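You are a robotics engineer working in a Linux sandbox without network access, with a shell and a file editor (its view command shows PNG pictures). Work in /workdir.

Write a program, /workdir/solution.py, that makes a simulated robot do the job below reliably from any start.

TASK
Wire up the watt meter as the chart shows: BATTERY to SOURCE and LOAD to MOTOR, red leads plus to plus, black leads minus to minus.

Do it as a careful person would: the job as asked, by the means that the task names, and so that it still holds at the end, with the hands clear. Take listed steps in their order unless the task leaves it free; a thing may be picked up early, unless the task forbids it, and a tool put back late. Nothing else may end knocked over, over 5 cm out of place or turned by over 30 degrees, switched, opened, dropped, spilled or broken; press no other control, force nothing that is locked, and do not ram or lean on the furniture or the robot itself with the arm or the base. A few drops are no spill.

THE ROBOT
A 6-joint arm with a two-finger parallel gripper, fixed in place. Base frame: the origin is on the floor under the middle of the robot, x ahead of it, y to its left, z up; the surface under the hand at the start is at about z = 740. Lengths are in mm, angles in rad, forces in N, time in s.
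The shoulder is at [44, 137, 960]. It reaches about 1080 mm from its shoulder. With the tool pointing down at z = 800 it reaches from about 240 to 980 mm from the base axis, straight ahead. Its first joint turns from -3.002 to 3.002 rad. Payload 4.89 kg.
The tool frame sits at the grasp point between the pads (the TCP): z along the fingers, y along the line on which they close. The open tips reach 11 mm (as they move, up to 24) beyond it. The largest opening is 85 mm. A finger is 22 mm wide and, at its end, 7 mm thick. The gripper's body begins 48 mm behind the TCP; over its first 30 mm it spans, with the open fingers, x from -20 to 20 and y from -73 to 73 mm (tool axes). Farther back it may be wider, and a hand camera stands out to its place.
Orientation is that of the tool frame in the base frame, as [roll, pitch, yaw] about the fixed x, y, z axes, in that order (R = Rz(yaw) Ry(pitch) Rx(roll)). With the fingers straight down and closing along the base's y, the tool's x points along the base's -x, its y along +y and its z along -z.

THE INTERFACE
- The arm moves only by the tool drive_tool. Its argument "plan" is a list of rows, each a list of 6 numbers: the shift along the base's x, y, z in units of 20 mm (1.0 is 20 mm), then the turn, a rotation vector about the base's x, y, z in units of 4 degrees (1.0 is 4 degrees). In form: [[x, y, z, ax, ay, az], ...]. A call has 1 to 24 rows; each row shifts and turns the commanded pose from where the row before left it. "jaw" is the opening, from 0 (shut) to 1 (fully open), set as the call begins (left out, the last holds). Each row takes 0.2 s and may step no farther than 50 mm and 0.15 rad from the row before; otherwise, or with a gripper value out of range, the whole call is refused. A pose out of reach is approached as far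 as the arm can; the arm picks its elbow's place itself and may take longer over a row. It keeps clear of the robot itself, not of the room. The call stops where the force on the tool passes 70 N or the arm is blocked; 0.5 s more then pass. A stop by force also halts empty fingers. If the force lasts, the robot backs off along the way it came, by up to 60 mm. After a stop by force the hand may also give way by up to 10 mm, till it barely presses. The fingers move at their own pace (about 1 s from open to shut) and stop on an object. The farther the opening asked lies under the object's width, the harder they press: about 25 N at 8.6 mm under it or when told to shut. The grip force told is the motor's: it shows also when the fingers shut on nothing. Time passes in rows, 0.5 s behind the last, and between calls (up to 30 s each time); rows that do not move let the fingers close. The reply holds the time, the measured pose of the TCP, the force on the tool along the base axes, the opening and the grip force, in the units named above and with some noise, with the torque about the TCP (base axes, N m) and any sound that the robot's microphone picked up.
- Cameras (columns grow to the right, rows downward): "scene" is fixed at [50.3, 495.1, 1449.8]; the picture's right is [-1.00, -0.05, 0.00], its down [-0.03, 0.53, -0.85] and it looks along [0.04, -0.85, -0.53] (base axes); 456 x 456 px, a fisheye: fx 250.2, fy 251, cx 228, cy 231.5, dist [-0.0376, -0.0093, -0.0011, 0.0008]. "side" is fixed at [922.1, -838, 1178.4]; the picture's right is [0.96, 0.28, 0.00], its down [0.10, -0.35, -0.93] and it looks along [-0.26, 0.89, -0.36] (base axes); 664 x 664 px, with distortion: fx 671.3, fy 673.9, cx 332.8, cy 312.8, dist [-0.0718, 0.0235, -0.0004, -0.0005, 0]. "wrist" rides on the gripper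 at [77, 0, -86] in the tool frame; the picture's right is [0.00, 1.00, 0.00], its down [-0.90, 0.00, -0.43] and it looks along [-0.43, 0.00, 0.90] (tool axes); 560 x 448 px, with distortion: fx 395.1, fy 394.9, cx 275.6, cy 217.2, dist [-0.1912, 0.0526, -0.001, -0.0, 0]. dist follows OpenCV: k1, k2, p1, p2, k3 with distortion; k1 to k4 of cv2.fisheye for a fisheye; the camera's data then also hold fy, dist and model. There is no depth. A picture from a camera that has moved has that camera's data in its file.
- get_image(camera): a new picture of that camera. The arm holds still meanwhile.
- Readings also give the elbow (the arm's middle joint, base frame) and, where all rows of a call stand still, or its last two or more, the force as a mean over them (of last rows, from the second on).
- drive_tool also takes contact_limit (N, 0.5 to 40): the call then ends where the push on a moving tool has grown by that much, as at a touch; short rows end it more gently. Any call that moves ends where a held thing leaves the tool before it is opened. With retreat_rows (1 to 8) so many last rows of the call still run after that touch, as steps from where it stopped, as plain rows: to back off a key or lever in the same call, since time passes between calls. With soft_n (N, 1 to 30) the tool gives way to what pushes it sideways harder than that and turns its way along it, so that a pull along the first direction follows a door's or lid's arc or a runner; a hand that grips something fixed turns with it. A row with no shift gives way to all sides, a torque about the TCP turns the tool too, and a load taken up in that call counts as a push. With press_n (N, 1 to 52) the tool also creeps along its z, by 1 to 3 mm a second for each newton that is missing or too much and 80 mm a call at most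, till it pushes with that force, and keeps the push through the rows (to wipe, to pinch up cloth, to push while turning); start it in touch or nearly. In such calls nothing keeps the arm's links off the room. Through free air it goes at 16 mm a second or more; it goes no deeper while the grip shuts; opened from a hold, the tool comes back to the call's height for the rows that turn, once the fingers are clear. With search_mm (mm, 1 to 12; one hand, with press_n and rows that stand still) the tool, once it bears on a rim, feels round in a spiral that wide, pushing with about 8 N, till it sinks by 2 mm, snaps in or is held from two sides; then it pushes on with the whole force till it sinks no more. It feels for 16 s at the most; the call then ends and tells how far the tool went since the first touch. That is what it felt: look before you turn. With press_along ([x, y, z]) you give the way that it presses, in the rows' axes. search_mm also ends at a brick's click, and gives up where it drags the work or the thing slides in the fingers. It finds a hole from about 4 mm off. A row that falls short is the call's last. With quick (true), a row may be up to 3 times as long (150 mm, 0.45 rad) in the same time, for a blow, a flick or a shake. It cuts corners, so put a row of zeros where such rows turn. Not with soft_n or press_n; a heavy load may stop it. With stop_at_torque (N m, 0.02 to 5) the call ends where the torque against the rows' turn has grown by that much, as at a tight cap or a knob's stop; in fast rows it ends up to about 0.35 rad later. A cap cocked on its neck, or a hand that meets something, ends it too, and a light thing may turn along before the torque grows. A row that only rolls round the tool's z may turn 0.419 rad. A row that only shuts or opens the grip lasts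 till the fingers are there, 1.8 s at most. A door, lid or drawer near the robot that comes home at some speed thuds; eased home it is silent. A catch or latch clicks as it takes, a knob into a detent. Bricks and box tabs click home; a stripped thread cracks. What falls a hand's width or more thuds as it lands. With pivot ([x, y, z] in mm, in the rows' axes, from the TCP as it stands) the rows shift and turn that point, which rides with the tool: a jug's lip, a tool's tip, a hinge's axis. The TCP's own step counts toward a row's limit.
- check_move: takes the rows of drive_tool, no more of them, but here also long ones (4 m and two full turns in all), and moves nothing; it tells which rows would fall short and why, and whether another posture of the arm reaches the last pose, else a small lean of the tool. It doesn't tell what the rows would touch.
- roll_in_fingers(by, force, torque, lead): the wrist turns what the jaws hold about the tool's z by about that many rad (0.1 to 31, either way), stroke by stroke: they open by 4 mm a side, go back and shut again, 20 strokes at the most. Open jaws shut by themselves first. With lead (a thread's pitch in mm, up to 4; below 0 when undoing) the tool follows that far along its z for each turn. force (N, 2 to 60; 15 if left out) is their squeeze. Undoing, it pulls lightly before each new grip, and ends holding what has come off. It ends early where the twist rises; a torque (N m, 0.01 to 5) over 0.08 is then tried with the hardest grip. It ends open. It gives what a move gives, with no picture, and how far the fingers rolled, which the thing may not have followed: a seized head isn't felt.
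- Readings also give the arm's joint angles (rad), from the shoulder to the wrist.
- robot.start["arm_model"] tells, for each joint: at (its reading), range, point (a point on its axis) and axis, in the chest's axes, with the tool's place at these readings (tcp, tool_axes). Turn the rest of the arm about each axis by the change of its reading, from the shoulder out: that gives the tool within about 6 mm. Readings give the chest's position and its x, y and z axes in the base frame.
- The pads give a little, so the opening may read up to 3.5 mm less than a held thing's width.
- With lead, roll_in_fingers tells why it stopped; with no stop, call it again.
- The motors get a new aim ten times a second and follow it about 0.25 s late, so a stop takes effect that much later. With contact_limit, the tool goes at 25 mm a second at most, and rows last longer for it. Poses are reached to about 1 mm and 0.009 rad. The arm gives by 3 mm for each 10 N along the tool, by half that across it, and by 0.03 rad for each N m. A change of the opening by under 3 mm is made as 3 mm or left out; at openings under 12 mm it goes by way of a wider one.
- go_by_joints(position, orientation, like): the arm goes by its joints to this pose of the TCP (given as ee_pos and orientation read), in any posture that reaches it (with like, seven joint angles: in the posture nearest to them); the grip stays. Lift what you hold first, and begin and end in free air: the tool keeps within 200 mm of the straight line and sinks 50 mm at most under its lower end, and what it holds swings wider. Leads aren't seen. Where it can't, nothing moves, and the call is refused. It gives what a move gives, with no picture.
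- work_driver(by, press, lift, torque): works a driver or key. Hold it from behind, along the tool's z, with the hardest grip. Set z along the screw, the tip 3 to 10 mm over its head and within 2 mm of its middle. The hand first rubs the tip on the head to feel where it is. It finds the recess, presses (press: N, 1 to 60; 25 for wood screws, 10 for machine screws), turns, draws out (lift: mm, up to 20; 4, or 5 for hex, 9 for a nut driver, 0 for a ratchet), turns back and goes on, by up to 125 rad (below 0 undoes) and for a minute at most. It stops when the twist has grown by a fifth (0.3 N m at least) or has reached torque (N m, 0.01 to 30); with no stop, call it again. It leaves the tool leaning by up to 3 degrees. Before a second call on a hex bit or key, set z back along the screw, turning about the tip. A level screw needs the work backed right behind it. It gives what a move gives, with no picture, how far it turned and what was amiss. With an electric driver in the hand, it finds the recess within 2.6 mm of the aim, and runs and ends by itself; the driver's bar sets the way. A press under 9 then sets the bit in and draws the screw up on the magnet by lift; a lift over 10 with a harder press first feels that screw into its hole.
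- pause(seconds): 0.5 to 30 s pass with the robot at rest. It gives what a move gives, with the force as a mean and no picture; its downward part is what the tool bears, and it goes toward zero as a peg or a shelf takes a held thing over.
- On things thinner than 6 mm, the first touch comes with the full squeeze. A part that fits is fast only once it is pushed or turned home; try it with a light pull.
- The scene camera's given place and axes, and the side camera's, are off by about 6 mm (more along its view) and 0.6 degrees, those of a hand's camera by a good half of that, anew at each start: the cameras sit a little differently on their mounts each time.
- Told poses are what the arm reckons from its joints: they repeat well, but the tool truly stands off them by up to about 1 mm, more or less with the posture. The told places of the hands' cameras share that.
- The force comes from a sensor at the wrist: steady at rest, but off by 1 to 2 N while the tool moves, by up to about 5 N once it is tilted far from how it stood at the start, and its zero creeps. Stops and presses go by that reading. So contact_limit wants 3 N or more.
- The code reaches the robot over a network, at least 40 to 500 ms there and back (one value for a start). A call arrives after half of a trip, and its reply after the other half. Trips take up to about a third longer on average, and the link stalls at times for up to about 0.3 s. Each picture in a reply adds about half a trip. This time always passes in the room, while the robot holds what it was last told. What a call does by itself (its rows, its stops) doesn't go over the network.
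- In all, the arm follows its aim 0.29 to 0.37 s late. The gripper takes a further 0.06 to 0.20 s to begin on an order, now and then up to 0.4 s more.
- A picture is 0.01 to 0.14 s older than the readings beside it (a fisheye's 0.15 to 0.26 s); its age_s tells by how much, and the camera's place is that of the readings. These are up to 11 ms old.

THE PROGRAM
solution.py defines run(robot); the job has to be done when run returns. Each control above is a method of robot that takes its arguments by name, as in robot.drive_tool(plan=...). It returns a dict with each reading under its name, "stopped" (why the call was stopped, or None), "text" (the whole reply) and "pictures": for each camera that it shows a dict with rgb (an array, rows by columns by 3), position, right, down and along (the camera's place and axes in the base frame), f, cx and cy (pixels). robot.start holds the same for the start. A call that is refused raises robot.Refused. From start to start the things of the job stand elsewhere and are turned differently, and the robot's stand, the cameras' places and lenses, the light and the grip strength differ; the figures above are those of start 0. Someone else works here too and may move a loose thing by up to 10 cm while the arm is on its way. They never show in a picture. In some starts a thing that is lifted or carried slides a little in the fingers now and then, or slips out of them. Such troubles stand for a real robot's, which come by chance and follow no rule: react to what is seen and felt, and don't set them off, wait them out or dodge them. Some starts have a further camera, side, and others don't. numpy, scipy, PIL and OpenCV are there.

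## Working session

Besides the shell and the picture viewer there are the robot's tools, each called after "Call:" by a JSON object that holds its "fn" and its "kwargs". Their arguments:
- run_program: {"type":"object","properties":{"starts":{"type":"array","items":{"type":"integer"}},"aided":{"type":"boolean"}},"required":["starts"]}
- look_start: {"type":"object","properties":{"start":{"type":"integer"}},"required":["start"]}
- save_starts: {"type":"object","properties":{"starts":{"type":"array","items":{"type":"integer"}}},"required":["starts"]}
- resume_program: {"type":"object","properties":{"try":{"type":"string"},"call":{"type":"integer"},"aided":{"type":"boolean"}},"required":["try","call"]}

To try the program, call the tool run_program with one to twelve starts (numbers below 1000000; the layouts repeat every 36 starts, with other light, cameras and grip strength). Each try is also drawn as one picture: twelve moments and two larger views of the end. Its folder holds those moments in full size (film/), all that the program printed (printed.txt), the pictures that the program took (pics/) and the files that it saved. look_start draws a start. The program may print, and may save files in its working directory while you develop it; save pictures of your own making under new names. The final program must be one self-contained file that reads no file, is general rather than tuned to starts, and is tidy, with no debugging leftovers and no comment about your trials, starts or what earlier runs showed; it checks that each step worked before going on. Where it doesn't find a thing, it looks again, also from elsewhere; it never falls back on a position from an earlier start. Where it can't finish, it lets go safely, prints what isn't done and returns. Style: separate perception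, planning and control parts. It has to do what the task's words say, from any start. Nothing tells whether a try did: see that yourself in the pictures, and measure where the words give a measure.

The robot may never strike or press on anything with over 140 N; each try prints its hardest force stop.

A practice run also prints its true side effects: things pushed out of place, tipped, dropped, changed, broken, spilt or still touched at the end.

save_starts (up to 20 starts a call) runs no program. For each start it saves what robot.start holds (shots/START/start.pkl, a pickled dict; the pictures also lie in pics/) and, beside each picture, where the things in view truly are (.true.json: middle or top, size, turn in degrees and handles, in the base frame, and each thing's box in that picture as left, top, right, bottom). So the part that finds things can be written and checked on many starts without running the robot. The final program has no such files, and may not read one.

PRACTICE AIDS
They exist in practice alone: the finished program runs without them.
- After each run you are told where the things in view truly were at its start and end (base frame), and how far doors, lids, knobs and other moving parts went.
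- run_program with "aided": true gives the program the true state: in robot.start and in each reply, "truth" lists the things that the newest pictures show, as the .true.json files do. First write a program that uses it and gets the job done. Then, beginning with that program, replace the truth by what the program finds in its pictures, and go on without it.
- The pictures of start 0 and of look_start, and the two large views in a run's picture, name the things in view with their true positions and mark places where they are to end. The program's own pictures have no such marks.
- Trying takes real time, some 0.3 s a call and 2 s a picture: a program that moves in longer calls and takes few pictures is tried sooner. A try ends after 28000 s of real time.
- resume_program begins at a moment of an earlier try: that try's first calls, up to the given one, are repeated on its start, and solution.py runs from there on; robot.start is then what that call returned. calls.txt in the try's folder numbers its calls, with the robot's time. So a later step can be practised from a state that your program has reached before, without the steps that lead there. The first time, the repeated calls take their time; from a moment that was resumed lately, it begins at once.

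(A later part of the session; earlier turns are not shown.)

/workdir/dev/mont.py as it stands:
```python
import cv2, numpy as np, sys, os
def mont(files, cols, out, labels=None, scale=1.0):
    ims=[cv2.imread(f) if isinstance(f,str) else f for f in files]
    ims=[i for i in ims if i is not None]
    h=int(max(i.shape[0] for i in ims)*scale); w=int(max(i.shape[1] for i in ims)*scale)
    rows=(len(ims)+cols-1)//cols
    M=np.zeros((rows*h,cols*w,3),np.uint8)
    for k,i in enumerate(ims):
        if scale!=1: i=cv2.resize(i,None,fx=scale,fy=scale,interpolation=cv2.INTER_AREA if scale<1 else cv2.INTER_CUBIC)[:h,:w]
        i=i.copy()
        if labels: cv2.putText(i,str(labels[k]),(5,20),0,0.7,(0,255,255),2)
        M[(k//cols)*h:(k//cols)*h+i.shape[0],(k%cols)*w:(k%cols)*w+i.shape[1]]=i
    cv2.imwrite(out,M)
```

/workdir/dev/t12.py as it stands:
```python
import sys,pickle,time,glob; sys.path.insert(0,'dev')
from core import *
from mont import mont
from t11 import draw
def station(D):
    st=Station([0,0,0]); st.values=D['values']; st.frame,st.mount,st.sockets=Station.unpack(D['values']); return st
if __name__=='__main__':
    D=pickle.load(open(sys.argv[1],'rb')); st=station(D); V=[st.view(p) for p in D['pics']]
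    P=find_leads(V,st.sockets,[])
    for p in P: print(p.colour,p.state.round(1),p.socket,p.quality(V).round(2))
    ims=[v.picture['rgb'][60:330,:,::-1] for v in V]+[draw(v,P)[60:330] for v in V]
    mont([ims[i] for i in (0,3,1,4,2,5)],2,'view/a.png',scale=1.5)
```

Call:
{"fn": "run_program", "kwargs": {"starts": [252,288,324,109,110,111,112,113,114,115,116,117], "aided": true}}

```text
start 252: the program ran to its end; ended at 582 s after 305 calls; force stops 0; side effects: none; picture: runs/027_start252/film.png
truly, at the start (base frame, mm): red test lead middle [606.0, 17.0, 743.0]; red banana plug middle [635.0, 99.0, 746.0], turned -40.0 degrees; red banana plug middle [681.0, 56.0, 746.0], turned -43.0 degrees; black test lead middle [652.0, -122.0, 749.0]; black banana plug middle [713.0, -74.0, 747.0], turned 144.0 degrees; black banana plug middle [721.0, -98.0, 747.0], turned 92.0 degrees; red test lead middle [733.0, -172.0, 743.0]; red banana plug middle [801.0, -119.0, 746.0], turned -74.0 degrees; red banana plug middle [818.0, -179.0, 746.0], turned -74.0 degrees; black test lead middle [872.0, -286.0, 743.0]; black banana plug middle [890.0, -202.0, 746.0], turned -33.0 degrees; black banana plug middle [942.0, -235.0, 746.0], turned -33.0 degrees; large motor bell middle [453.0, 141.0, 756.0], turned -45.0 degrees; copper stator middle [541.0, 223.0, 751.0], turned -45.0 degrees; brass nut middle [368.0, 184.0, 747.0], turned -45.0 degrees; burnt stator middle [304.0, 262.0, 751.0], turned -45.0 degrees
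truly, at the end (base frame, mm): red test lead middle [689.0, 5.0, 764.0]; red banana plug middle [692.0, 103.0, 778.0], turned -45.0 degrees; red banana plug middle [785.0, 10.0, 778.0], turned -45.0 degrees; black test lead middle [712.0, -22.0, 771.0]; black banana plug middle [812.0, -17.0, 778.0], turned 135.0 degrees; black banana plug middle [718.0, 76.0, 778.0], turned 135.0 degrees; red test lead middle [842.0, -151.0, 768.0]; red banana plug middle [846.0, -51.0, 778.0], turned -45.0 degrees; red banana plug middle [939.0, -144.0, 778.0], turned -45.0 degrees; black test lead middle [866.0, -175.0, 767.0]; black banana plug middle [873.0, -78.0, 778.0], turned -45.0 degrees; black banana plug middle [966.0, -171.0, 778.0], turned -45.0 degrees; large motor bell middle [453.0, 141.0, 756.0], turned -45.0 degrees; copper stator middle [541.0, 223.0, 751.0], turned -45.0 degrees; wiring chart middle [957.0, 95.0, 873.0], turned -45.0 degrees; brass nut middle [368.0, 184.0, 747.0], turned -45.0 degrees
All four leads are plugged in as the chart shows.

start 288: the program ran to its end; ended at 533 s after 295 calls; force stops 0; side effects: none; picture: runs/027_start288/film.png
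truly, at the start (base frame, mm): red test lead middle [606.0, 17.0, 743.0]; red banana plug middle [635.0, 99.0, 746.0], turned -40.0 degrees; red banana plug middle [681.0, 56.0, 746.0], turned -43.0 degrees; black test lead middle [652.0, -122.0, 749.0]; black banana plug middle [713.0, -74.0, 747.0], turned 144.0 degrees; black banana plug middle [721.0, -98.0, 747.0], turned 92.0 degrees; red test lead middle [733.0, -172.0, 743.0]; red banana plug middle [801.0, -119.0, 746.0], turned -74.0 degrees; red banana plug middle [818.0, -179.0, 746.0], turned -74.0 degrees; black test lead middle [872.0, -286.0, 743.0]; black banana plug middle [890.0, -202.0, 746.0], turned -33.0 degrees; black banana plug middle [942.0, -235.0, 746.0], turned -33.0 degrees
truly, at the end (base frame, mm): red test lead middle [688.0, 4.0, 768.0]; red banana plug middle [692.0, 103.0, 778.0], turned -45.0 degrees; red banana plug middle [785.0, 10.0, 778.0], turned -45.0 degrees; black test lead middle [711.0, -22.0, 772.0]; black banana plug middle [812.0, -17.0, 778.0], turned 134.0 degrees; black banana plug middle [718.0, 76.0, 778.0], turned 135.0 degrees; red test lead middle [842.0, -151.0, 768.0]; red banana plug middle [846.0, -51.0, 778.0], turned -45.0 degrees; red banana plug middle [939.0, -144.0, 778.0], turned -45.0 degrees; black test lead middle [866.0, -175.0, 767.0]; black banana plug middle [873.0, -78.0, 778.0], turned -45.0 degrees; black banana plug middle [966.0, -171.0, 778.0], turned -45.0 degrees; large motor bell middle [453.0, 141.0, 756.0], turned -45.0 degrees; copper stator middle [541.0, 223.0, 751.0], turned -45.0 degrees; wiring chart middle [957.0, 95.0, 873.0], turned -45.0 degrees; brass nut middle [368.0, 184.0, 747.0], turned -45.0 degrees
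All four leads are plugged in as the chart shows.

start 324: the program ran to its end; ended at 942 s after 543 calls; force stops 0; side effects: none; picture: runs/027_start324/film.png
truly, at the start (base frame, mm): red test lead middle [606.0, 17.0, 743.0]; red banana plug middle [635.0, 99.0, 746.0], turned -40.0 degrees; red banana plug middle [681.0, 56.0, 746.0], turned -43.0 degrees; black test lead middle [652.0, -122.0, 749.0]; black banana plug middle [713.0, -74.0, 747.0], turned 144.0 degrees; black banana plug middle [721.0, -98.0, 747.0], turned 92.0 degrees; red test lead middle [733.0, -172.0, 743.0]; red banana plug middle [801.0, -119.0, 746.0], turned -74.0 degrees; red banana plug middle [818.0, -179.0, 746.0], turned -74.0 degrees; black test lead middle [872.0, -286.0, 743.0]; black banana plug middle [890.0, -202.0, 746.0], turned -33.0 degrees; black banana plug middle [942.0, -235.0, 746.0], turned -33.0 degrees; large motor bell middle [453.0, 141.0, 756.0], turned -45.0 degrees; copper stator middle [541.0, 223.0, 751.0], turned -45.0 degrees; brass nut middle [368.0, 184.0, 747.0], turned -45.0 degrees; burnt stator middle [304.0, 262.0, 751.0], turned -45.0 degrees
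truly, at the end (base frame, mm): red test lead middle [699.0, -3.0, 773.0]; red banana plug middle [691.0, 102.0, 778.0], turned -44.0 degrees; red banana plug middle [784.0, 9.0, 778.0], turned -45.0 degrees; black test lead middle [714.0, -24.0, 775.0]; black banana plug middle [812.0, -17.0, 778.0], turned 135.0 degrees; black banana plug middle [718.0, 76.0, 778.0], turned 135.0 degrees; red test lead middle [842.0, -151.0, 769.0]; red banana plug middle [846.0, -51.0, 778.0], turned -45.0 degrees; red banana plug middle [939.0, -144.0, 778.0], turned -45.0 degrees; black test lead middle [866.0, -175.0, 767.0]; black banana plug middle [873.0, -78.0, 778.0], turned -45.0 degrees; black banana plug middle [966.0, -171.0, 778.0], turned -45.0 degrees; large motor bell middle [453.0, 141.0, 756.0], turned -45.0 degrees; copper stator middle [541.0, 223.0, 751.0], turned -45.0 degrees; wiring chart middle [957.0, 95.0, 873.0], turned -45.0 degrees; brass nut middle [368.0, 184.0, 747.0], turned -45.0 degrees
All four leads are plugged in as the chart shows.

start 109: the program ran to its end; ended at 526 s after 289 calls; force stops 0; side effects: none; picture: runs/027_start109/film.png
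truly, at the start (base frame, mm): red test lead middle [564.0, -12.0, 743.0]; red banana plug middle [634.0, 38.0, 746.0], turned -76.0 degrees; red banana plug middle [649.0, -22.0, 746.0], turned -76.0 degrees; black test lead middle [652.0, -107.0, 743.0]; black banana plug middle [704.0, -38.0, 746.0], turned -58.0 degrees; black banana plug middle [737.0, -91.0, 746.0], turned -58.0 degrees; red test lead middle [711.0, -225.0, 743.0]; red banana plug middle [760.0, -154.0, 746.0], turned -56.0 degrees; red banana plug middle [794.0, -206.0, 746.0], turned -56.0 degrees; black test lead middle [836.0, -321.0, 743.0]; black banana plug middle [868.0, -242.0, 746.0], turned -43.0 degrees; black banana plug middle [914.0, -284.0, 746.0], turned -43.0 degrees; copper stator middle [506.0, 187.0, 751.0], turned -45.0 degrees; leaflet middle [551.0, 423.0, 873.0], turned -45.0 degrees; large motor bell middle [417.0, 106.0, 756.0], turned -45.0 degrees; brass nut middle [332.0, 148.0, 747.0], turned -45.0 degrees
truly, at the end (base frame, mm): red test lead middle [652.0, -32.0, 769.0]; red banana plug middle [656.0, 68.0, 778.0], turned -45.0 degrees; red banana plug middle [750.0, -25.0, 778.0], turned -45.0 degrees; black test lead middle [676.0, -56.0, 767.0]; black banana plug middle [683.0, 41.0, 778.0], turned -45.0 degrees; black banana plug middle [776.0, -52.0, 778.0], turned -45.0 degrees; red test lead middle [806.0, -186.0, 767.0]; red banana plug middle [810.0, -86.0, 778.0], turned -45.0 degrees; red banana plug middle [904.0, -180.0, 778.0], turned -45.0 degrees; black test lead middle [830.0, -211.0, 769.0]; black banana plug middle [837.0, -113.0, 778.0], turned -45.0 degrees; black banana plug middle [931.0, -207.0, 778.0], turned -45.0 degrees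; wiring chart middle [922.0, 59.0, 873.0], turned -45.0 degrees; wing rib middle [881.0, -404.0, 758.0], turned -45.0 degrees; wing rib middle [909.0, -424.0, 758.0], turned -45.0 degrees; rib holder middle [909.0, -449.0, 746.0], turned -45.0 degrees
All four leads are plugged in as the chart shows.

start 110: the program ran to its end; ended at 467 s after 276 calls; force stops 0; side effects: none; picture: runs/027_start110/film.png
truly, at the start (base frame, mm): red test lead middle [626.0, -24.0, 743.0]; red banana plug middle [640.0, 61.0, 746.0], turned -30.0 degrees; red banana plug middle [693.0, 29.0, 746.0], turned -30.0 degrees; black test lead middle [739.0, -157.0, 743.0]; black banana plug middle [763.0, -74.0, 746.0], turned -37.0 degrees; black banana plug middle [813.0, -111.0, 746.0], turned -37.0 degrees; red test lead middle [776.0, -243.0, 743.0]; red banana plug middle [816.0, -166.0, 746.0], turned -49.0 degrees; red banana plug middle [856.0, -213.0, 746.0], turned -49.0 degrees; black test lead middle [897.0, -318.0, 743.0]; black banana plug middle [922.0, -236.0, 746.0], turned -38.0 degrees; black banana plug middle [971.0, -274.0, 746.0], turned -38.0 degrees; large motor bell middle [488.0, 106.0, 756.0], turned -45.0 degrees; copper stator middle [576.0, 187.0, 751.0], turned -45.0 degrees; brass nut middle [403.0, 148.0, 747.0], turned -45.0 degrees; wiring chart middle [993.0, 59.0, 873.0], turned -45.0 degrees
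truly, at the end (base frame, mm): red test lead middle [723.0, -32.0, 769.0]; red banana plug middle [727.0, 68.0, 778.0], turned -45.0 degrees; red banana plug middle [820.0, -25.0, 778.0], turned -45.0 degrees; black test lead middle [747.0, -57.0, 767.0]; black banana plug middle [754.0, 41.0, 778.0], turned -45.0 degrees; black banana plug middle [847.0, -52.0, 778.0], turned -45.0 degrees; red test lead middle [877.0, -186.0, 769.0]; red banana plug middle [881.0, -86.0, 778.0], turned -45.0 degrees; red banana plug middle [974.0, -180.0, 778.0], turned -45.0 degrees; black test lead middle [901.0, -211.0, 767.0]; black banana plug middle [908.0, -113.0, 778.0], turned -45.0 degrees; black banana plug middle [1001.0, -207.0, 778.0], turned -45.0 degrees; large motor bell middle [488.0, 106.0, 756.0], turned -45.0 degrees; copper stator middle [576.0, 187.0, 751.0], turned -45.0 degrees; wiring chart middle [993.0, 59.0, 873.0], turned -45.0 degrees; brass nut middle [403.0, 148.0, 747.0], turned -45.0 degrees
All four leads are plugged in as the chart shows.

start 111: the program ran to its end; ended at 483 s after 276 calls; force stops 0; side effects: none; picture: runs/027_start111/film.png
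truly, at the start (base frame, mm): red test lead middle [557.0, -14.0, 743.0]; red banana plug middle [594.0, 64.0, 746.0], turned -46.0 degrees; red banana plug middle [636.0, 19.0, 746.0], turned -46.0 degrees; black test lead middle [650.0, -145.0, 743.0]; black banana plug middle [694.0, -71.0, 746.0], turned -52.0 degrees; black banana plug middle [732.0, -119.0, 746.0], turned -52.0 degrees; red test lead middle [769.0, -165.0, 743.0]; red banana plug middle [795.0, -83.0, 746.0], turned -39.0 degrees; red banana plug middle [843.0, -122.0, 746.0], turned -39.0 degrees; black test lead middle [811.0, -326.0, 743.0]; black banana plug middle [802.0, -240.0, 746.0], turned -15.0 degrees; black banana plug middle [862.0, -256.0, 746.0], turned -15.0 degrees; large motor bell middle [453.0, 141.0, 756.0], turned -45.0 degrees; brass nut middle [368.0, 184.0, 747.0], turned -45.0 degrees; burnt stator middle [304.0, 262.0, 751.0], turned -45.0 degrees; copper stator middle [541.0, 223.0, 751.0], turned -45.0 degrees
truly, at the end (base frame, mm): red test lead middle [688.0, 4.0, 767.0]; red banana plug middle [692.0, 103.0, 778.0], turned -45.0 degrees; red banana plug middle [785.0, 10.0, 778.0], turned -45.0 degrees; black test lead middle [711.0, -21.0, 768.0]; black banana plug middle [718.0, 76.0, 778.0], turned -45.0 degrees; black banana plug middle [812.0, -17.0, 778.0], turned -45.0 degrees; red test lead middle [842.0, -150.0, 766.0]; red banana plug middle [846.0, -51.0, 778.0], turned -45.0 degrees; red banana plug middle [939.0, -144.0, 778.0], turned -45.0 degrees; black test lead middle [866.0, -175.0, 768.0]; black banana plug middle [873.0, -78.0, 778.0], turned -45.0 degrees; black banana plug middle [966.0, -171.0, 778.0], turned -45.0 degrees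; large motor bell middle [453.0, 141.0, 756.0], turned -45.0 degrees; copper stator middle [541.0, 223.0, 751.0], turned -45.0 degrees; wiring chart middle [957.0, 95.0, 873.0], turned -45.0 degrees; brass nut middle [368.0, 184.0, 747.0], turned -45.0 degrees
All four leads are plugged in as the chart shows.

start 112: the program ran to its end; ended at 469 s after 271 calls; force stops 0; side effects: none; picture: runs/027_start112/film.png
truly, at the start (base frame, mm): red test lead middle [575.0, -39.0, 743.0]; red banana plug middle [637.0, 21.0, 746.0], turned -67.0 degrees; red banana plug middle [661.0, -36.0, 746.0], turned -67.0 degrees; black test lead middle [682.0, -208.0, 743.0]; black banana plug middle [704.0, -124.0, 746.0], turned -35.0 degrees; black banana plug middle [754.0, -160.0, 746.0], turned -35.0 degrees; red test lead middle [803.0, -273.0, 743.0]; red banana plug middle [796.0, -187.0, 746.0], turned -17.0 degrees; red banana plug middle [855.0, -205.0, 746.0], turned -17.0 degrees; black test lead middle [867.0, -340.0, 743.0]; black banana plug middle [908.0, -264.0, 746.0], turned -49.0 degrees; black banana plug middle [948.0, -311.0, 746.0], turned -49.0 degrees; copper stator middle [541.0, 152.0, 751.0], turned -45.0 degrees; leaflet middle [586.0, 388.0, 873.0], turned -45.0 degrees; large motor bell middle [453.0, 71.0, 756.0], turned -45.0 degrees; brass nut middle [368.0, 113.0, 747.0], turned -45.0 degrees
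truly, at the end (base frame, mm): red test lead middle [688.0, -67.0, 767.0]; red banana plug middle [692.0, 32.0, 778.0], turned -45.0 degrees; red banana plug middle [785.0, -61.0, 778.0], turned -45.0 degrees; black test lead middle [711.0, -92.0, 768.0]; black banana plug middle [718.0, 6.0, 778.0], turned -45.0 degrees; black banana plug middle [812.0, -88.0, 778.0], turned -45.0 degrees; red test lead middle [842.0, -221.0, 766.0]; red banana plug middle [846.0, -122.0, 778.0], turned -45.0 degrees; red banana plug middle [939.0, -215.0, 778.0], turned -45.0 degrees; black test lead middle [866.0, -247.0, 769.0]; black banana plug middle [873.0, -149.0, 778.0], turned -45.0 degrees; black banana plug middle [966.0, -242.0, 778.0], turned -45.0 degrees; large motor bell middle [453.0, 71.0, 756.0], turned -45.0 degrees; copper stator middle [541.0, 152.0, 751.0], turned -45.0 degrees; wiring chart middle [957.0, 24.0, 873.0], turned -45.0 degrees; brass nut middle [368.0, 113.0, 747.0], turned -45.0 degrees
All four leads are plugged in as the chart shows.

start 113: the program ran to its end; ended at 519 s after 296 calls; force stops 0; side effects: none; picture: runs/027_start113/film.png
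truly, at the start (base frame, mm): red test lead middle [621.0, -86.0, 743.0]; red banana plug middle [650.0, -5.0, 746.0], turned -41.0 degrees; red banana plug middle [696.0, -45.0, 746.0], turned -41.0 degrees; black test lead middle [709.0, -159.0, 743.0]; black banana plug middle [760.0, -90.0, 746.0], turned -58.0 degrees; black banana plug middle [793.0, -142.0, 746.0], turned -58.0 degrees; red test lead middle [772.0, -294.0, 743.0]; red banana plug middle [801.0, -213.0, 746.0], turned -41.0 degrees; red banana plug middle [848.0, -254.0, 746.0], turned -41.0 degrees; black test lead middle [875.0, -379.0, 743.0]; black banana plug middle [883.0, -293.0, 746.0], turned -26.0 degrees; black banana plug middle [939.0, -321.0, 746.0], turned -26.0 degrees; large motor bell middle [488.0, 35.0, 756.0], turned -45.0 degrees; brass nut middle [403.0, 78.0, 747.0], turned -45.0 degrees
truly, at the end (base frame, mm): red test lead middle [723.0, -102.0, 768.0]; red banana plug middle [727.0, -3.0, 778.0], turned -45.0 degrees; red banana plug middle [820.0, -96.0, 778.0], turned -45.0 degrees; black test lead middle [747.0, -127.0, 766.0]; black banana plug middle [754.0, -30.0, 778.0], turned -45.0 degrees; black banana plug middle [847.0, -123.0, 778.0], turned -45.0 degrees; red test lead middle [877.0, -256.0, 767.0]; red banana plug middle [881.0, -157.0, 778.0], turned -45.0 degrees; red banana plug middle [974.0, -250.0, 778.0], turned -45.0 degrees; black test lead middle [901.0, -282.0, 768.0]; black banana plug middle [908.0, -184.0, 778.0], turned -45.0 degrees; black banana plug middle [1001.0, -277.0, 778.0], turned -45.0 degrees; large motor bell middle [488.0, 35.0, 756.0], turned -45.0 degrees; copper stator middle [576.0, 117.0, 751.0], turned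 -45.0 degrees; wiring chart middle [993.0, -12.0, 873.0], turned -45.0 degrees; brass nut middle [403.0, 78.0, 747.0], turned -45.0 degrees
All four leads are plugged in as the chart shows.

start 114: the program ran to its end; ended at 560 s after 291 calls; force stops 0; side effects: none; picture: runs/027_start114/film.png
truly, at the start (base frame, mm): red test lead middle [606.0, -20.0, 743.0]; red banana plug middle [635.0, 61.0, 746.0], turned -41.0 degrees; red banana plug middle [682.0, 21.0, 746.0], turned -41.0 degrees; black test lead middle [683.0, -80.0, 743.0]; black banana plug middle [734.0, -11.0, 746.0], turned -57.0 degrees; black banana plug middle [768.0, -63.0, 746.0], turned -57.0 degrees; red test lead middle [837.0, -178.0, 743.0]; red banana plug middle [820.0, -93.0, 746.0], turned -9.0 degrees; red banana plug middle [881.0, -105.0, 746.0], turned -11.0 degrees; black test lead middle [872.0, -216.0, 744.0]; black banana plug middle [928.0, -150.0, 746.0], turned -61.0 degrees; black banana plug middle [957.0, -204.0, 746.0], turned -61.0 degrees; large motor bell middle [488.0, 177.0, 756.0], turned -45.0 degrees; copper stator middle [576.0, 258.0, 751.0], turned -45.0 degrees; brass nut middle [403.0, 219.0, 747.0], turned -45.0 degrees; burnt stator middle [339.0, 297.0, 751.0], turned -45.0 degrees
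truly, at the end (base frame, mm): red test lead middle [723.0, 39.0, 769.0]; red banana plug middle [727.0, 139.0, 778.0], turned -45.0 degrees; red banana plug middle [820.0, 45.0, 778.0], turned -45.0 degrees; black test lead middle [747.0, 14.0, 767.0]; black banana plug middle [754.0, 112.0, 778.0], turned -45.0 degrees; black banana plug middle [847.0, 18.0, 778.0], turned -45.0 degrees; red test lead middle [877.0, -115.0, 769.0]; red banana plug middle [881.0, -16.0, 778.0], turned -45.0 degrees; red banana plug middle [974.0, -109.0, 778.0], turned -45.0 degrees; black test lead middle [901.0, -140.0, 767.0]; black banana plug middle [908.0, -43.0, 778.0], turned -45.0 degrees; black banana plug middle [1001.0, -136.0, 778.0], turned -45.0 degrees; large motor bell middle [488.0, 177.0, 756.0], turned -45.0 degrees; copper stator middle [576.0, 258.0, 751.0], turned -45.0 degrees; wiring chart middle [993.0, 130.0, 873.0], turned -45.0 degrees; brass nut middle [403.0, 219.0, 747.0], turned -45.0 degrees
All four leads are plugged in as the chart shows.

start 115: the program ran to its end; ended at 571 s after 291 calls; force stops 0; side effects: none; picture: runs/027_start115/film.png
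truly, at the start (base frame, mm): red test lead middle [554.0, -72.0, 743.0]; red banana plug middle [606.0, -4.0, 746.0], turned -58.0 degrees; red banana plug middle [638.0, -56.0, 746.0], turned -58.0 degrees; black test lead middle [656.0, -191.0, 743.0]; black banana plug middle [686.0, -110.0, 746.0], turned -41.0 degrees; black banana plug middle [732.0, -151.0, 746.0], turned -41.0 degrees; red test lead middle [773.0, -265.0, 743.0]; red banana plug middle [810.0, -187.0, 746.0], turned -47.0 degrees; red banana plug middle [852.0, -233.0, 746.0], turned -47.0 degrees; black test lead middle [796.0, -338.0, 743.0]; black banana plug middle [862.0, -282.0, 746.0], turned -71.0 degrees; black banana plug middle [882.0, -341.0, 746.0], turned -71.0 degrees; large motor bell middle [453.0, 71.0, 756.0], turned -45.0 degrees; brass nut middle [368.0, 113.0, 747.0], turned -45.0 degrees
truly, at the end (base frame, mm): red test lead middle [688.0, -67.0, 769.0]; red banana plug middle [692.0, 33.0, 778.0], turned -45.0 degrees; red banana plug middle [785.0, -61.0, 778.0], turned -45.0 degrees; black test lead middle [712.0, -92.0, 767.0]; black banana plug middle [718.0, 6.0, 778.0], turned -45.0 degrees; black banana plug middle [812.0, -88.0, 778.0], turned -45.0 degrees; red test lead middle [842.0, -221.0, 767.0]; red banana plug middle [846.0, -122.0, 778.0], turned -45.0 degrees; red banana plug middle [939.0, -215.0, 778.0], turned -45.0 degrees; black test lead middle [866.0, -246.0, 768.0]; black banana plug middle [873.0, -149.0, 778.0], turned -45.0 degrees; black banana plug middle [966.0, -242.0, 778.0], turned -45.0 degrees; large motor bell middle [453.0, 71.0, 756.0], turned -45.0 degrees; copper stator middle [541.0, 152.0, 751.0], turned -45.0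 degrees; wiring chart middle [957.0, 24.0, 873.0], turned -45.0 degrees; brass nut middle [368.0, 113.0, 747.0], turned -45.0 degrees
All four leads are plugged in as the chart shows.

start 116: the program ran to its end; ended at 493 s after 293 calls; force stops 0; side effects: none; picture: runs/027_start116/film.png
truly, at the start (base frame, mm): red test lead middle [628.0, -114.0, 744.0]; red banana plug middle [610.0, -30.0, 746.0], turned -9.0 degrees; red banana plug middle [672.0, -39.0, 746.0], turned -10.0 degrees; black test lead middle [647.0, -155.0, 743.0]; black banana plug middle [712.0, -98.0, 746.0], turned -70.0 degrees; black banana plug middle [734.0, -157.0, 746.0], turned -70.0 degrees; red test lead middle [772.0, -285.0, 743.0]; red banana plug middle [795.0, -202.0, 746.0], turned -37.0 degrees; red banana plug middle [845.0, -239.0, 746.0], turned -37.0 degrees; black test lead middle [868.0, -360.0, 743.0]; black banana plug middle [888.0, -276.0, 746.0], turned -34.0 degrees; black banana plug middle [939.0, -310.0, 746.0], turned -34.0 degrees; large motor bell middle [453.0, 71.0, 756.0], turned -45.0 degrees; copper stator middle [541.0, 152.0, 751.0], turned -45.0 degrees; brass nut middle [368.0, 113.0, 747.0], turned -45.0 degrees
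truly, at the end (base frame, mm): red test lead middle [687.0, -67.0, 768.0]; red banana plug middle [692.0, 32.0, 778.0], turned -45.0 degrees; red banana plug middle [785.0, -61.0, 778.0], turned -45.0 degrees; black test lead middle [716.0, -82.0, 764.0]; black banana plug middle [718.0, 5.0, 778.0], turned -45.0 degrees; black banana plug middle [812.0, -88.0, 778.0], turned -45.0 degrees; red test lead middle [842.0, -221.0, 769.0]; red banana plug middle [846.0, -122.0, 778.0], turned -45.0 degrees; red banana plug middle [939.0, -215.0, 778.0], turned -45.0 degrees; black test lead middle [866.0, -246.0, 767.0]; black banana plug middle [873.0, -149.0, 778.0], turned -45.0 degrees; black banana plug middle [966.0, -242.0, 778.0], turned -45.0 degrees; large motor bell middle [453.0, 71.0, 756.0], turned -45.0 degrees; copper stator middle [541.0, 152.0, 751.0], turned -45.0 degrees; wiring chart middle [957.0, 24.0, 873.0], turned -45.0 degrees; brass nut middle [368.0, 113.0, 747.0], turned -45.0 degrees
All four leads are plugged in as the chart shows.

start 117: the program ran to its end; ended at 528 s after 274 calls; force stops 0; side effects: none; picture: runs/027_start117/film.png
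truly, at the start (base frame, mm): red test lead middle [630.0, -118.0, 743.0]; red banana plug middle [614.0, -34.0, 746.0], turned -11.0 degrees; red banana plug middle [675.0, -45.0, 746.0], turned -11.0 degrees; black test lead middle [652.0, -212.0, 743.0]; black banana plug middle [678.0, -129.0, 746.0], turned -38.0 degrees; black banana plug middle [727.0, -168.0, 746.0], turned -38.0 degrees; red test lead middle [761.0, -258.0, 743.0]; red banana plug middle [784.0, -176.0, 746.0], turned -37.0 degrees; red banana plug middle [834.0, -213.0, 746.0], turned -37.0 degrees; black test lead middle [770.0, -382.0, 743.0]; black banana plug middle [795.0, -299.0, 746.0], turned -37.0 degrees; black banana plug middle [844.0, -337.0, 746.0], turned -37.0 degrees
truly, at the end (base frame, mm): red test lead middle [688.0, -67.0, 768.0]; red banana plug middle [692.0, 33.0, 778.0], turned -45.0 degrees; red banana plug middle [785.0, -61.0, 778.0], turned -45.0 degrees; black test lead middle [711.0, -92.0, 768.0]; black banana plug middle [718.0, 6.0, 778.0], turned -45.0 degrees; black banana plug middle [812.0, -88.0, 778.0], turned -45.0 degrees; red test lead middle [842.0, -221.0, 767.0]; red banana plug middle [846.0, -122.0, 778.0], turned -45.0 degrees; red banana plug middle [939.0, -215.0, 778.0], turned -45.0 degrees; black test lead middle [866.0, -246.0, 768.0]; black banana plug middle [873.0, -149.0, 778.0], turned -45.0 degrees; black banana plug middle [966.0, -242.0, 778.0], turned -45.0 degrees; large motor bell middle [453.0, 71.0, 756.0], turned -45.0 degrees; copper stator middle [541.0, 152.0, 751.0], turned -45.0 degrees; wiring chart middle [957.0, 24.0, 873.0], turned -45.0 degrees; brass nut middle [368.0, 113.0, 747.0], turned -45.0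 degrees
All four leads are plugged in as the chart shows.
```

```bash
cd /workdir; python3 dev/ev.py 027
```

```text
027_start109 PAIRS OK depth 17.2..18.0 | steps 9 minroom 0.9 covered 1 | grip 30 presnap [16, 14, 14, 14, 15, 15, 15, 14] maxF 21.6 wig 0 drags 1 looks 8 | short 0
027_start110 PAIRS OK depth 18.4..19.0 | steps 8 minroom 2.0 covered 1 | grip 36 presnap [15, 14, 15, 14, 12, 16, 15, 13] maxF 23.3 wig 0 drags 0 looks 8 | short 0
027_start111 PAIRS OK depth 18.8..19.8 | steps 8 minroom 16.9 covered 0 | grip 34 presnap [12, 19, 15, 14, 8, 11, 13, 13] maxF 21.1 wig 3 drags 0 looks 8 | short 0
027_start112 PAIRS OK depth 18.3..18.4 | steps 8 minroom -0.5 covered 1 | grip 40 presnap [14, 15, 9, 14, 15, 14, 13, 12] maxF 25.0 wig 0 drags 0 looks 8 | short 0
027_start113 PAIRS OK depth 17.5..17.6 | steps 9 minroom 5.9 covered 2 | grip 24 presnap [13, 14, 14, 14, 15, 14, 15, 14] maxF 21.1 wig 3 drags 1 looks 8 | short 0
027_start114 PAIRS OK depth 16.6..17.3 | steps 9 minroom 5.8 covered 0 | grip 36 presnap [8, 13, 13, 12, 14, 14, 16, 14] maxF 23.1 wig 0 drags 1 looks 8 | short 0
027_start115 PAIRS OK depth 19.4..20.0 | steps 9 minroom -1.0 covered 0 | grip 42 presnap [13, 13, 13, 13, 14, 15, 14, 14] maxF 22.6 wig 0 drags 1 looks 8 | short 0
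027_start116 PAIRS OK depth 17.0..17.7 | steps 9 minroom -0.1 covered 1 | grip 31 presnap [13, 14, 11, 14, 14, 15, 20, 14] maxF 20.6 wig 3 drags 1 looks 8 | short 0
027_start117 PAIRS OK depth 17.1..17.8 | steps 8 minroom 13.8 covered 1 | grip 44 presnap [15, 15, 13, 15, 15, 17, 13, 16] maxF 23.0 wig 0 drags 0 looks 8 | short 0
027_start252 PAIRS OK depth 16.0..16.7 | steps 9 minroom 1.0 covered 1 | grip 26 presnap [13, 13, 13, 13, 12, 15, 6, 19] maxF 23.8 wig 9 drags 1 looks 8 | short 1
027_start288 PAIRS OK depth 16.7..17.4 | steps 9 minroom 0.9 covered 1 | grip 43 presnap [16, 12, 15, 15, 14, 14, 12, 13] maxF 25.4 wig 0 drags 1 looks 8 | short 0
027_start324 PAIRS OK depth 16.5..17.9 | steps 22 minroom -7.4 covered 2 | grip 27 presnap [13, 14, 15, 15, 13, 16, 14, 12] maxF 32.9 wig 12 drags 7 looks 9 | short 0
       ## SOURCE -: the plug hasn't snapped in
       ## SOURCE -: stopped in row 7: the force on the tool changed by as much as was asked; the commanded pose now lies on the row's line, as far along as t
       ## SOURCE -: stopped in row 7: the force on the tool changed by as much as was asked; the commanded pose now lies on the row's line, as far along as t
       ## SOURCE -: stopped in row 3: the force on the tool changed by as much as was asked; the commanded pose now lies on the row's line, as far along as t
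       ## SOURCE -: stopped in row 6: the force on the tool changed by as much as was asked; the commanded pose now lies on the row's line, as far along as t
       ## SOURCE -: stopped in row 6: the force on the tool changed by as much as was asked; the commanded pose now lies on the row's line, as far along as t
       ## SOURCE -: stopped in row 6: the force on the tool changed by as much as was asked; the commanded pose now lies on the row's line, as far along as t
```

```bash
cd /workdir; for s in 252 288 324; do echo == $s; grep -E "STEP|##" runs/027_start$s/log.txt | grep -v "done$"| cut -c1-140 | tail -n +7; done; python3 dev/t17.py -260 40 runs/027_start324/s{07,08,09,10,11,12,14,16,19}.pkl >/dev/null
```

```text
== 252
STEP b[ -52.3 -125.7    7.     8.2   -7.5] -> DRAG [-62.8 -49.5  -0. ] (90, 20, 0.0, 0.0) cost 22.5 room 3.3 covered False call 218
STEP b[ -75.3 -174.4    5.   -49.6    6.9] -> BATTERY - (33, 24, 0, 0.0) cost 5.6 room 6.3 covered False call 234
STEP b[-203.3  -83.4   16.2   98.1  -28.1] -> SOURCE - (33, 24, 0, 0.0) cost -8.0 room 6.7 covered False call 272
## All four leads are plugged in as the chart shows.
== 288
STEP b[ -52.1 -125.6    8.     7.8   -6.2] -> DRAG [-63.3 -49.   -0. ] (90, 20, 0.0, 0.0) cost 23.3 room 2.7 covered False call 214
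STEP b[ -76.7 -174.3    6.5  -49.5    6.2] -> BATTERY - (33, 24, 0, 0.0) cost 5.6 room 6.0 covered False call 230
STEP b[-203.   -81.8   12.8   97.5  -26.2] -> SOURCE - (33, 24, 0, 0.0) cost -8.0 room 5.6 covered False call 262
## All four leads are plugged in as the chart shows.
== 324
STEP b[ -52.4 -125.1    7.2    7.    -6.2] -> DRAG [-63.9 -48.1  -0. ] (110, 20, 0.0, 0.0) cost 23.8 room 18.5 covered False call 213
STEP b[ -96.9 -173.4    6.5   -6.5   -4.4] -> DRAG [-34.8   4.    0. ] (2, 20, 0.0, 0.0) cost 25.7 room 9.5 covered False call 229
STEP b[ -88.3 -185.4    6.5  -65.5    4.4] -> BATTERY - (33, 24, 0, 0.0) cost 6.3 room 13.9 covered False call 245
STEP b[-203.   -83.6    9.5   96.9  -22.5] -> SOURCE - (33, 24, 0, 0.0) cost -8.0 room 6.1 covered False call 277
## SOURCE -: the plug hasn't snapped in
STEP b[-49.1 -31.7   6.2  -6.5  -3.1] -> SOURCE - (37, 24, 0, 0.0) cost 20.1 room -5.9 covered False call 322
## SOURCE -: stopped in row 7: the force on the tool changed by as much as was asked; the commanded pose now lies on the row's line, as far 
STEP b[-49.3 -31.4   6.8  -6.5  -1.9] -> SOURCE - (37, 24, 3, 0.0) cost 32.3 room -6.3 covered False call 335
## SOURCE -: stopped in row 7: the force on the tool changed by as much as was asked; the commanded pose now lies on the row's line, as far 
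STEP b[-49.  -31.9   6.8  -7.   -1.2] -> DRAG [ 21.5 -50.6  -0. ] (75, 20, 0.0, 0.0) cost 39.1 room -7.4 covered False call 348
STEP b[-73.4 -32.1   6.    5.9  -3.1] -> SOURCE - (37, 24, 0, 0.0) cost 20.8 room -6.2 covered False call 364
## SOURCE -: stopped in row 3: the force on the tool changed by as much as was asked; the commanded pose now lies on the row's line, as far 
STEP b[-72.2 -43.5   6.2   2.8   0.6] -> DRAG [-35.   -1.7  -0. ] (135, 20, 0.0, 0.0) cost 22.4 room 7.6 covered True call 386
STEP b[-81.3 -58.5   6.5  -2.8  -1.2] -> DRAG [-31.1 -16.   -0. ] (110, 20, 0.0, 0.0) cost 24.6 room 2.7 covered False call 402
STEP b[-95.9 -78.3   5.5  -6.5  -0.6] -> SOURCE - (30, 24, -3, 0.0) cost 12.7 room -3.2 covered False call 418
## SOURCE -: stopped in row 6: the force on the tool changed by as much as was asked; the commanded pose now lies on the row's line, as far 
STEP b[-96.  -76.5   5.5  -4.   -0.6] -> SOURCE - (33, 24, 0, 0.0) cost 2.0 room 4.1 covered False call 439
## SOURCE -: stopped in row 6: the force on the tool changed by as much as was asked; the commanded pose now lies on the row's line, as far 
STEP b[-93.4 -77.7   6.   -4.   -1.2] -> SOURCE - (33, 24, -3, 0.0) cost 13.0 room 5.1 covered False call 460
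## SOURCE -: stopped in row 6: the force on the tool changed by as much as was asked; the commanded pose now lies on the row's line, as far 
STEP b[-93.7 -78.    5.8  -5.9   0. ] -> DRAG [ 22.5 -50.2  -0. ] (75, 20, 0.0, 0.0) cost 14.8 room 3.3 covered False call 481
STEP b[ -71.9 -143.4    5.2  -44.6    0.6] -> DRAG [-33.7  -9.3  -0. ] (75, 20, 0.0, 0.0) cost 15.3 room 23.1 covered False call 497
STEP b[-102.2 -156.8    4.8  -51.4    0. ] -> SOURCE - (33, 24, 0, 0.0) cost -8.0 room 14.4 covered False call 513
## All four leads are plugged in as the chart shows.
```

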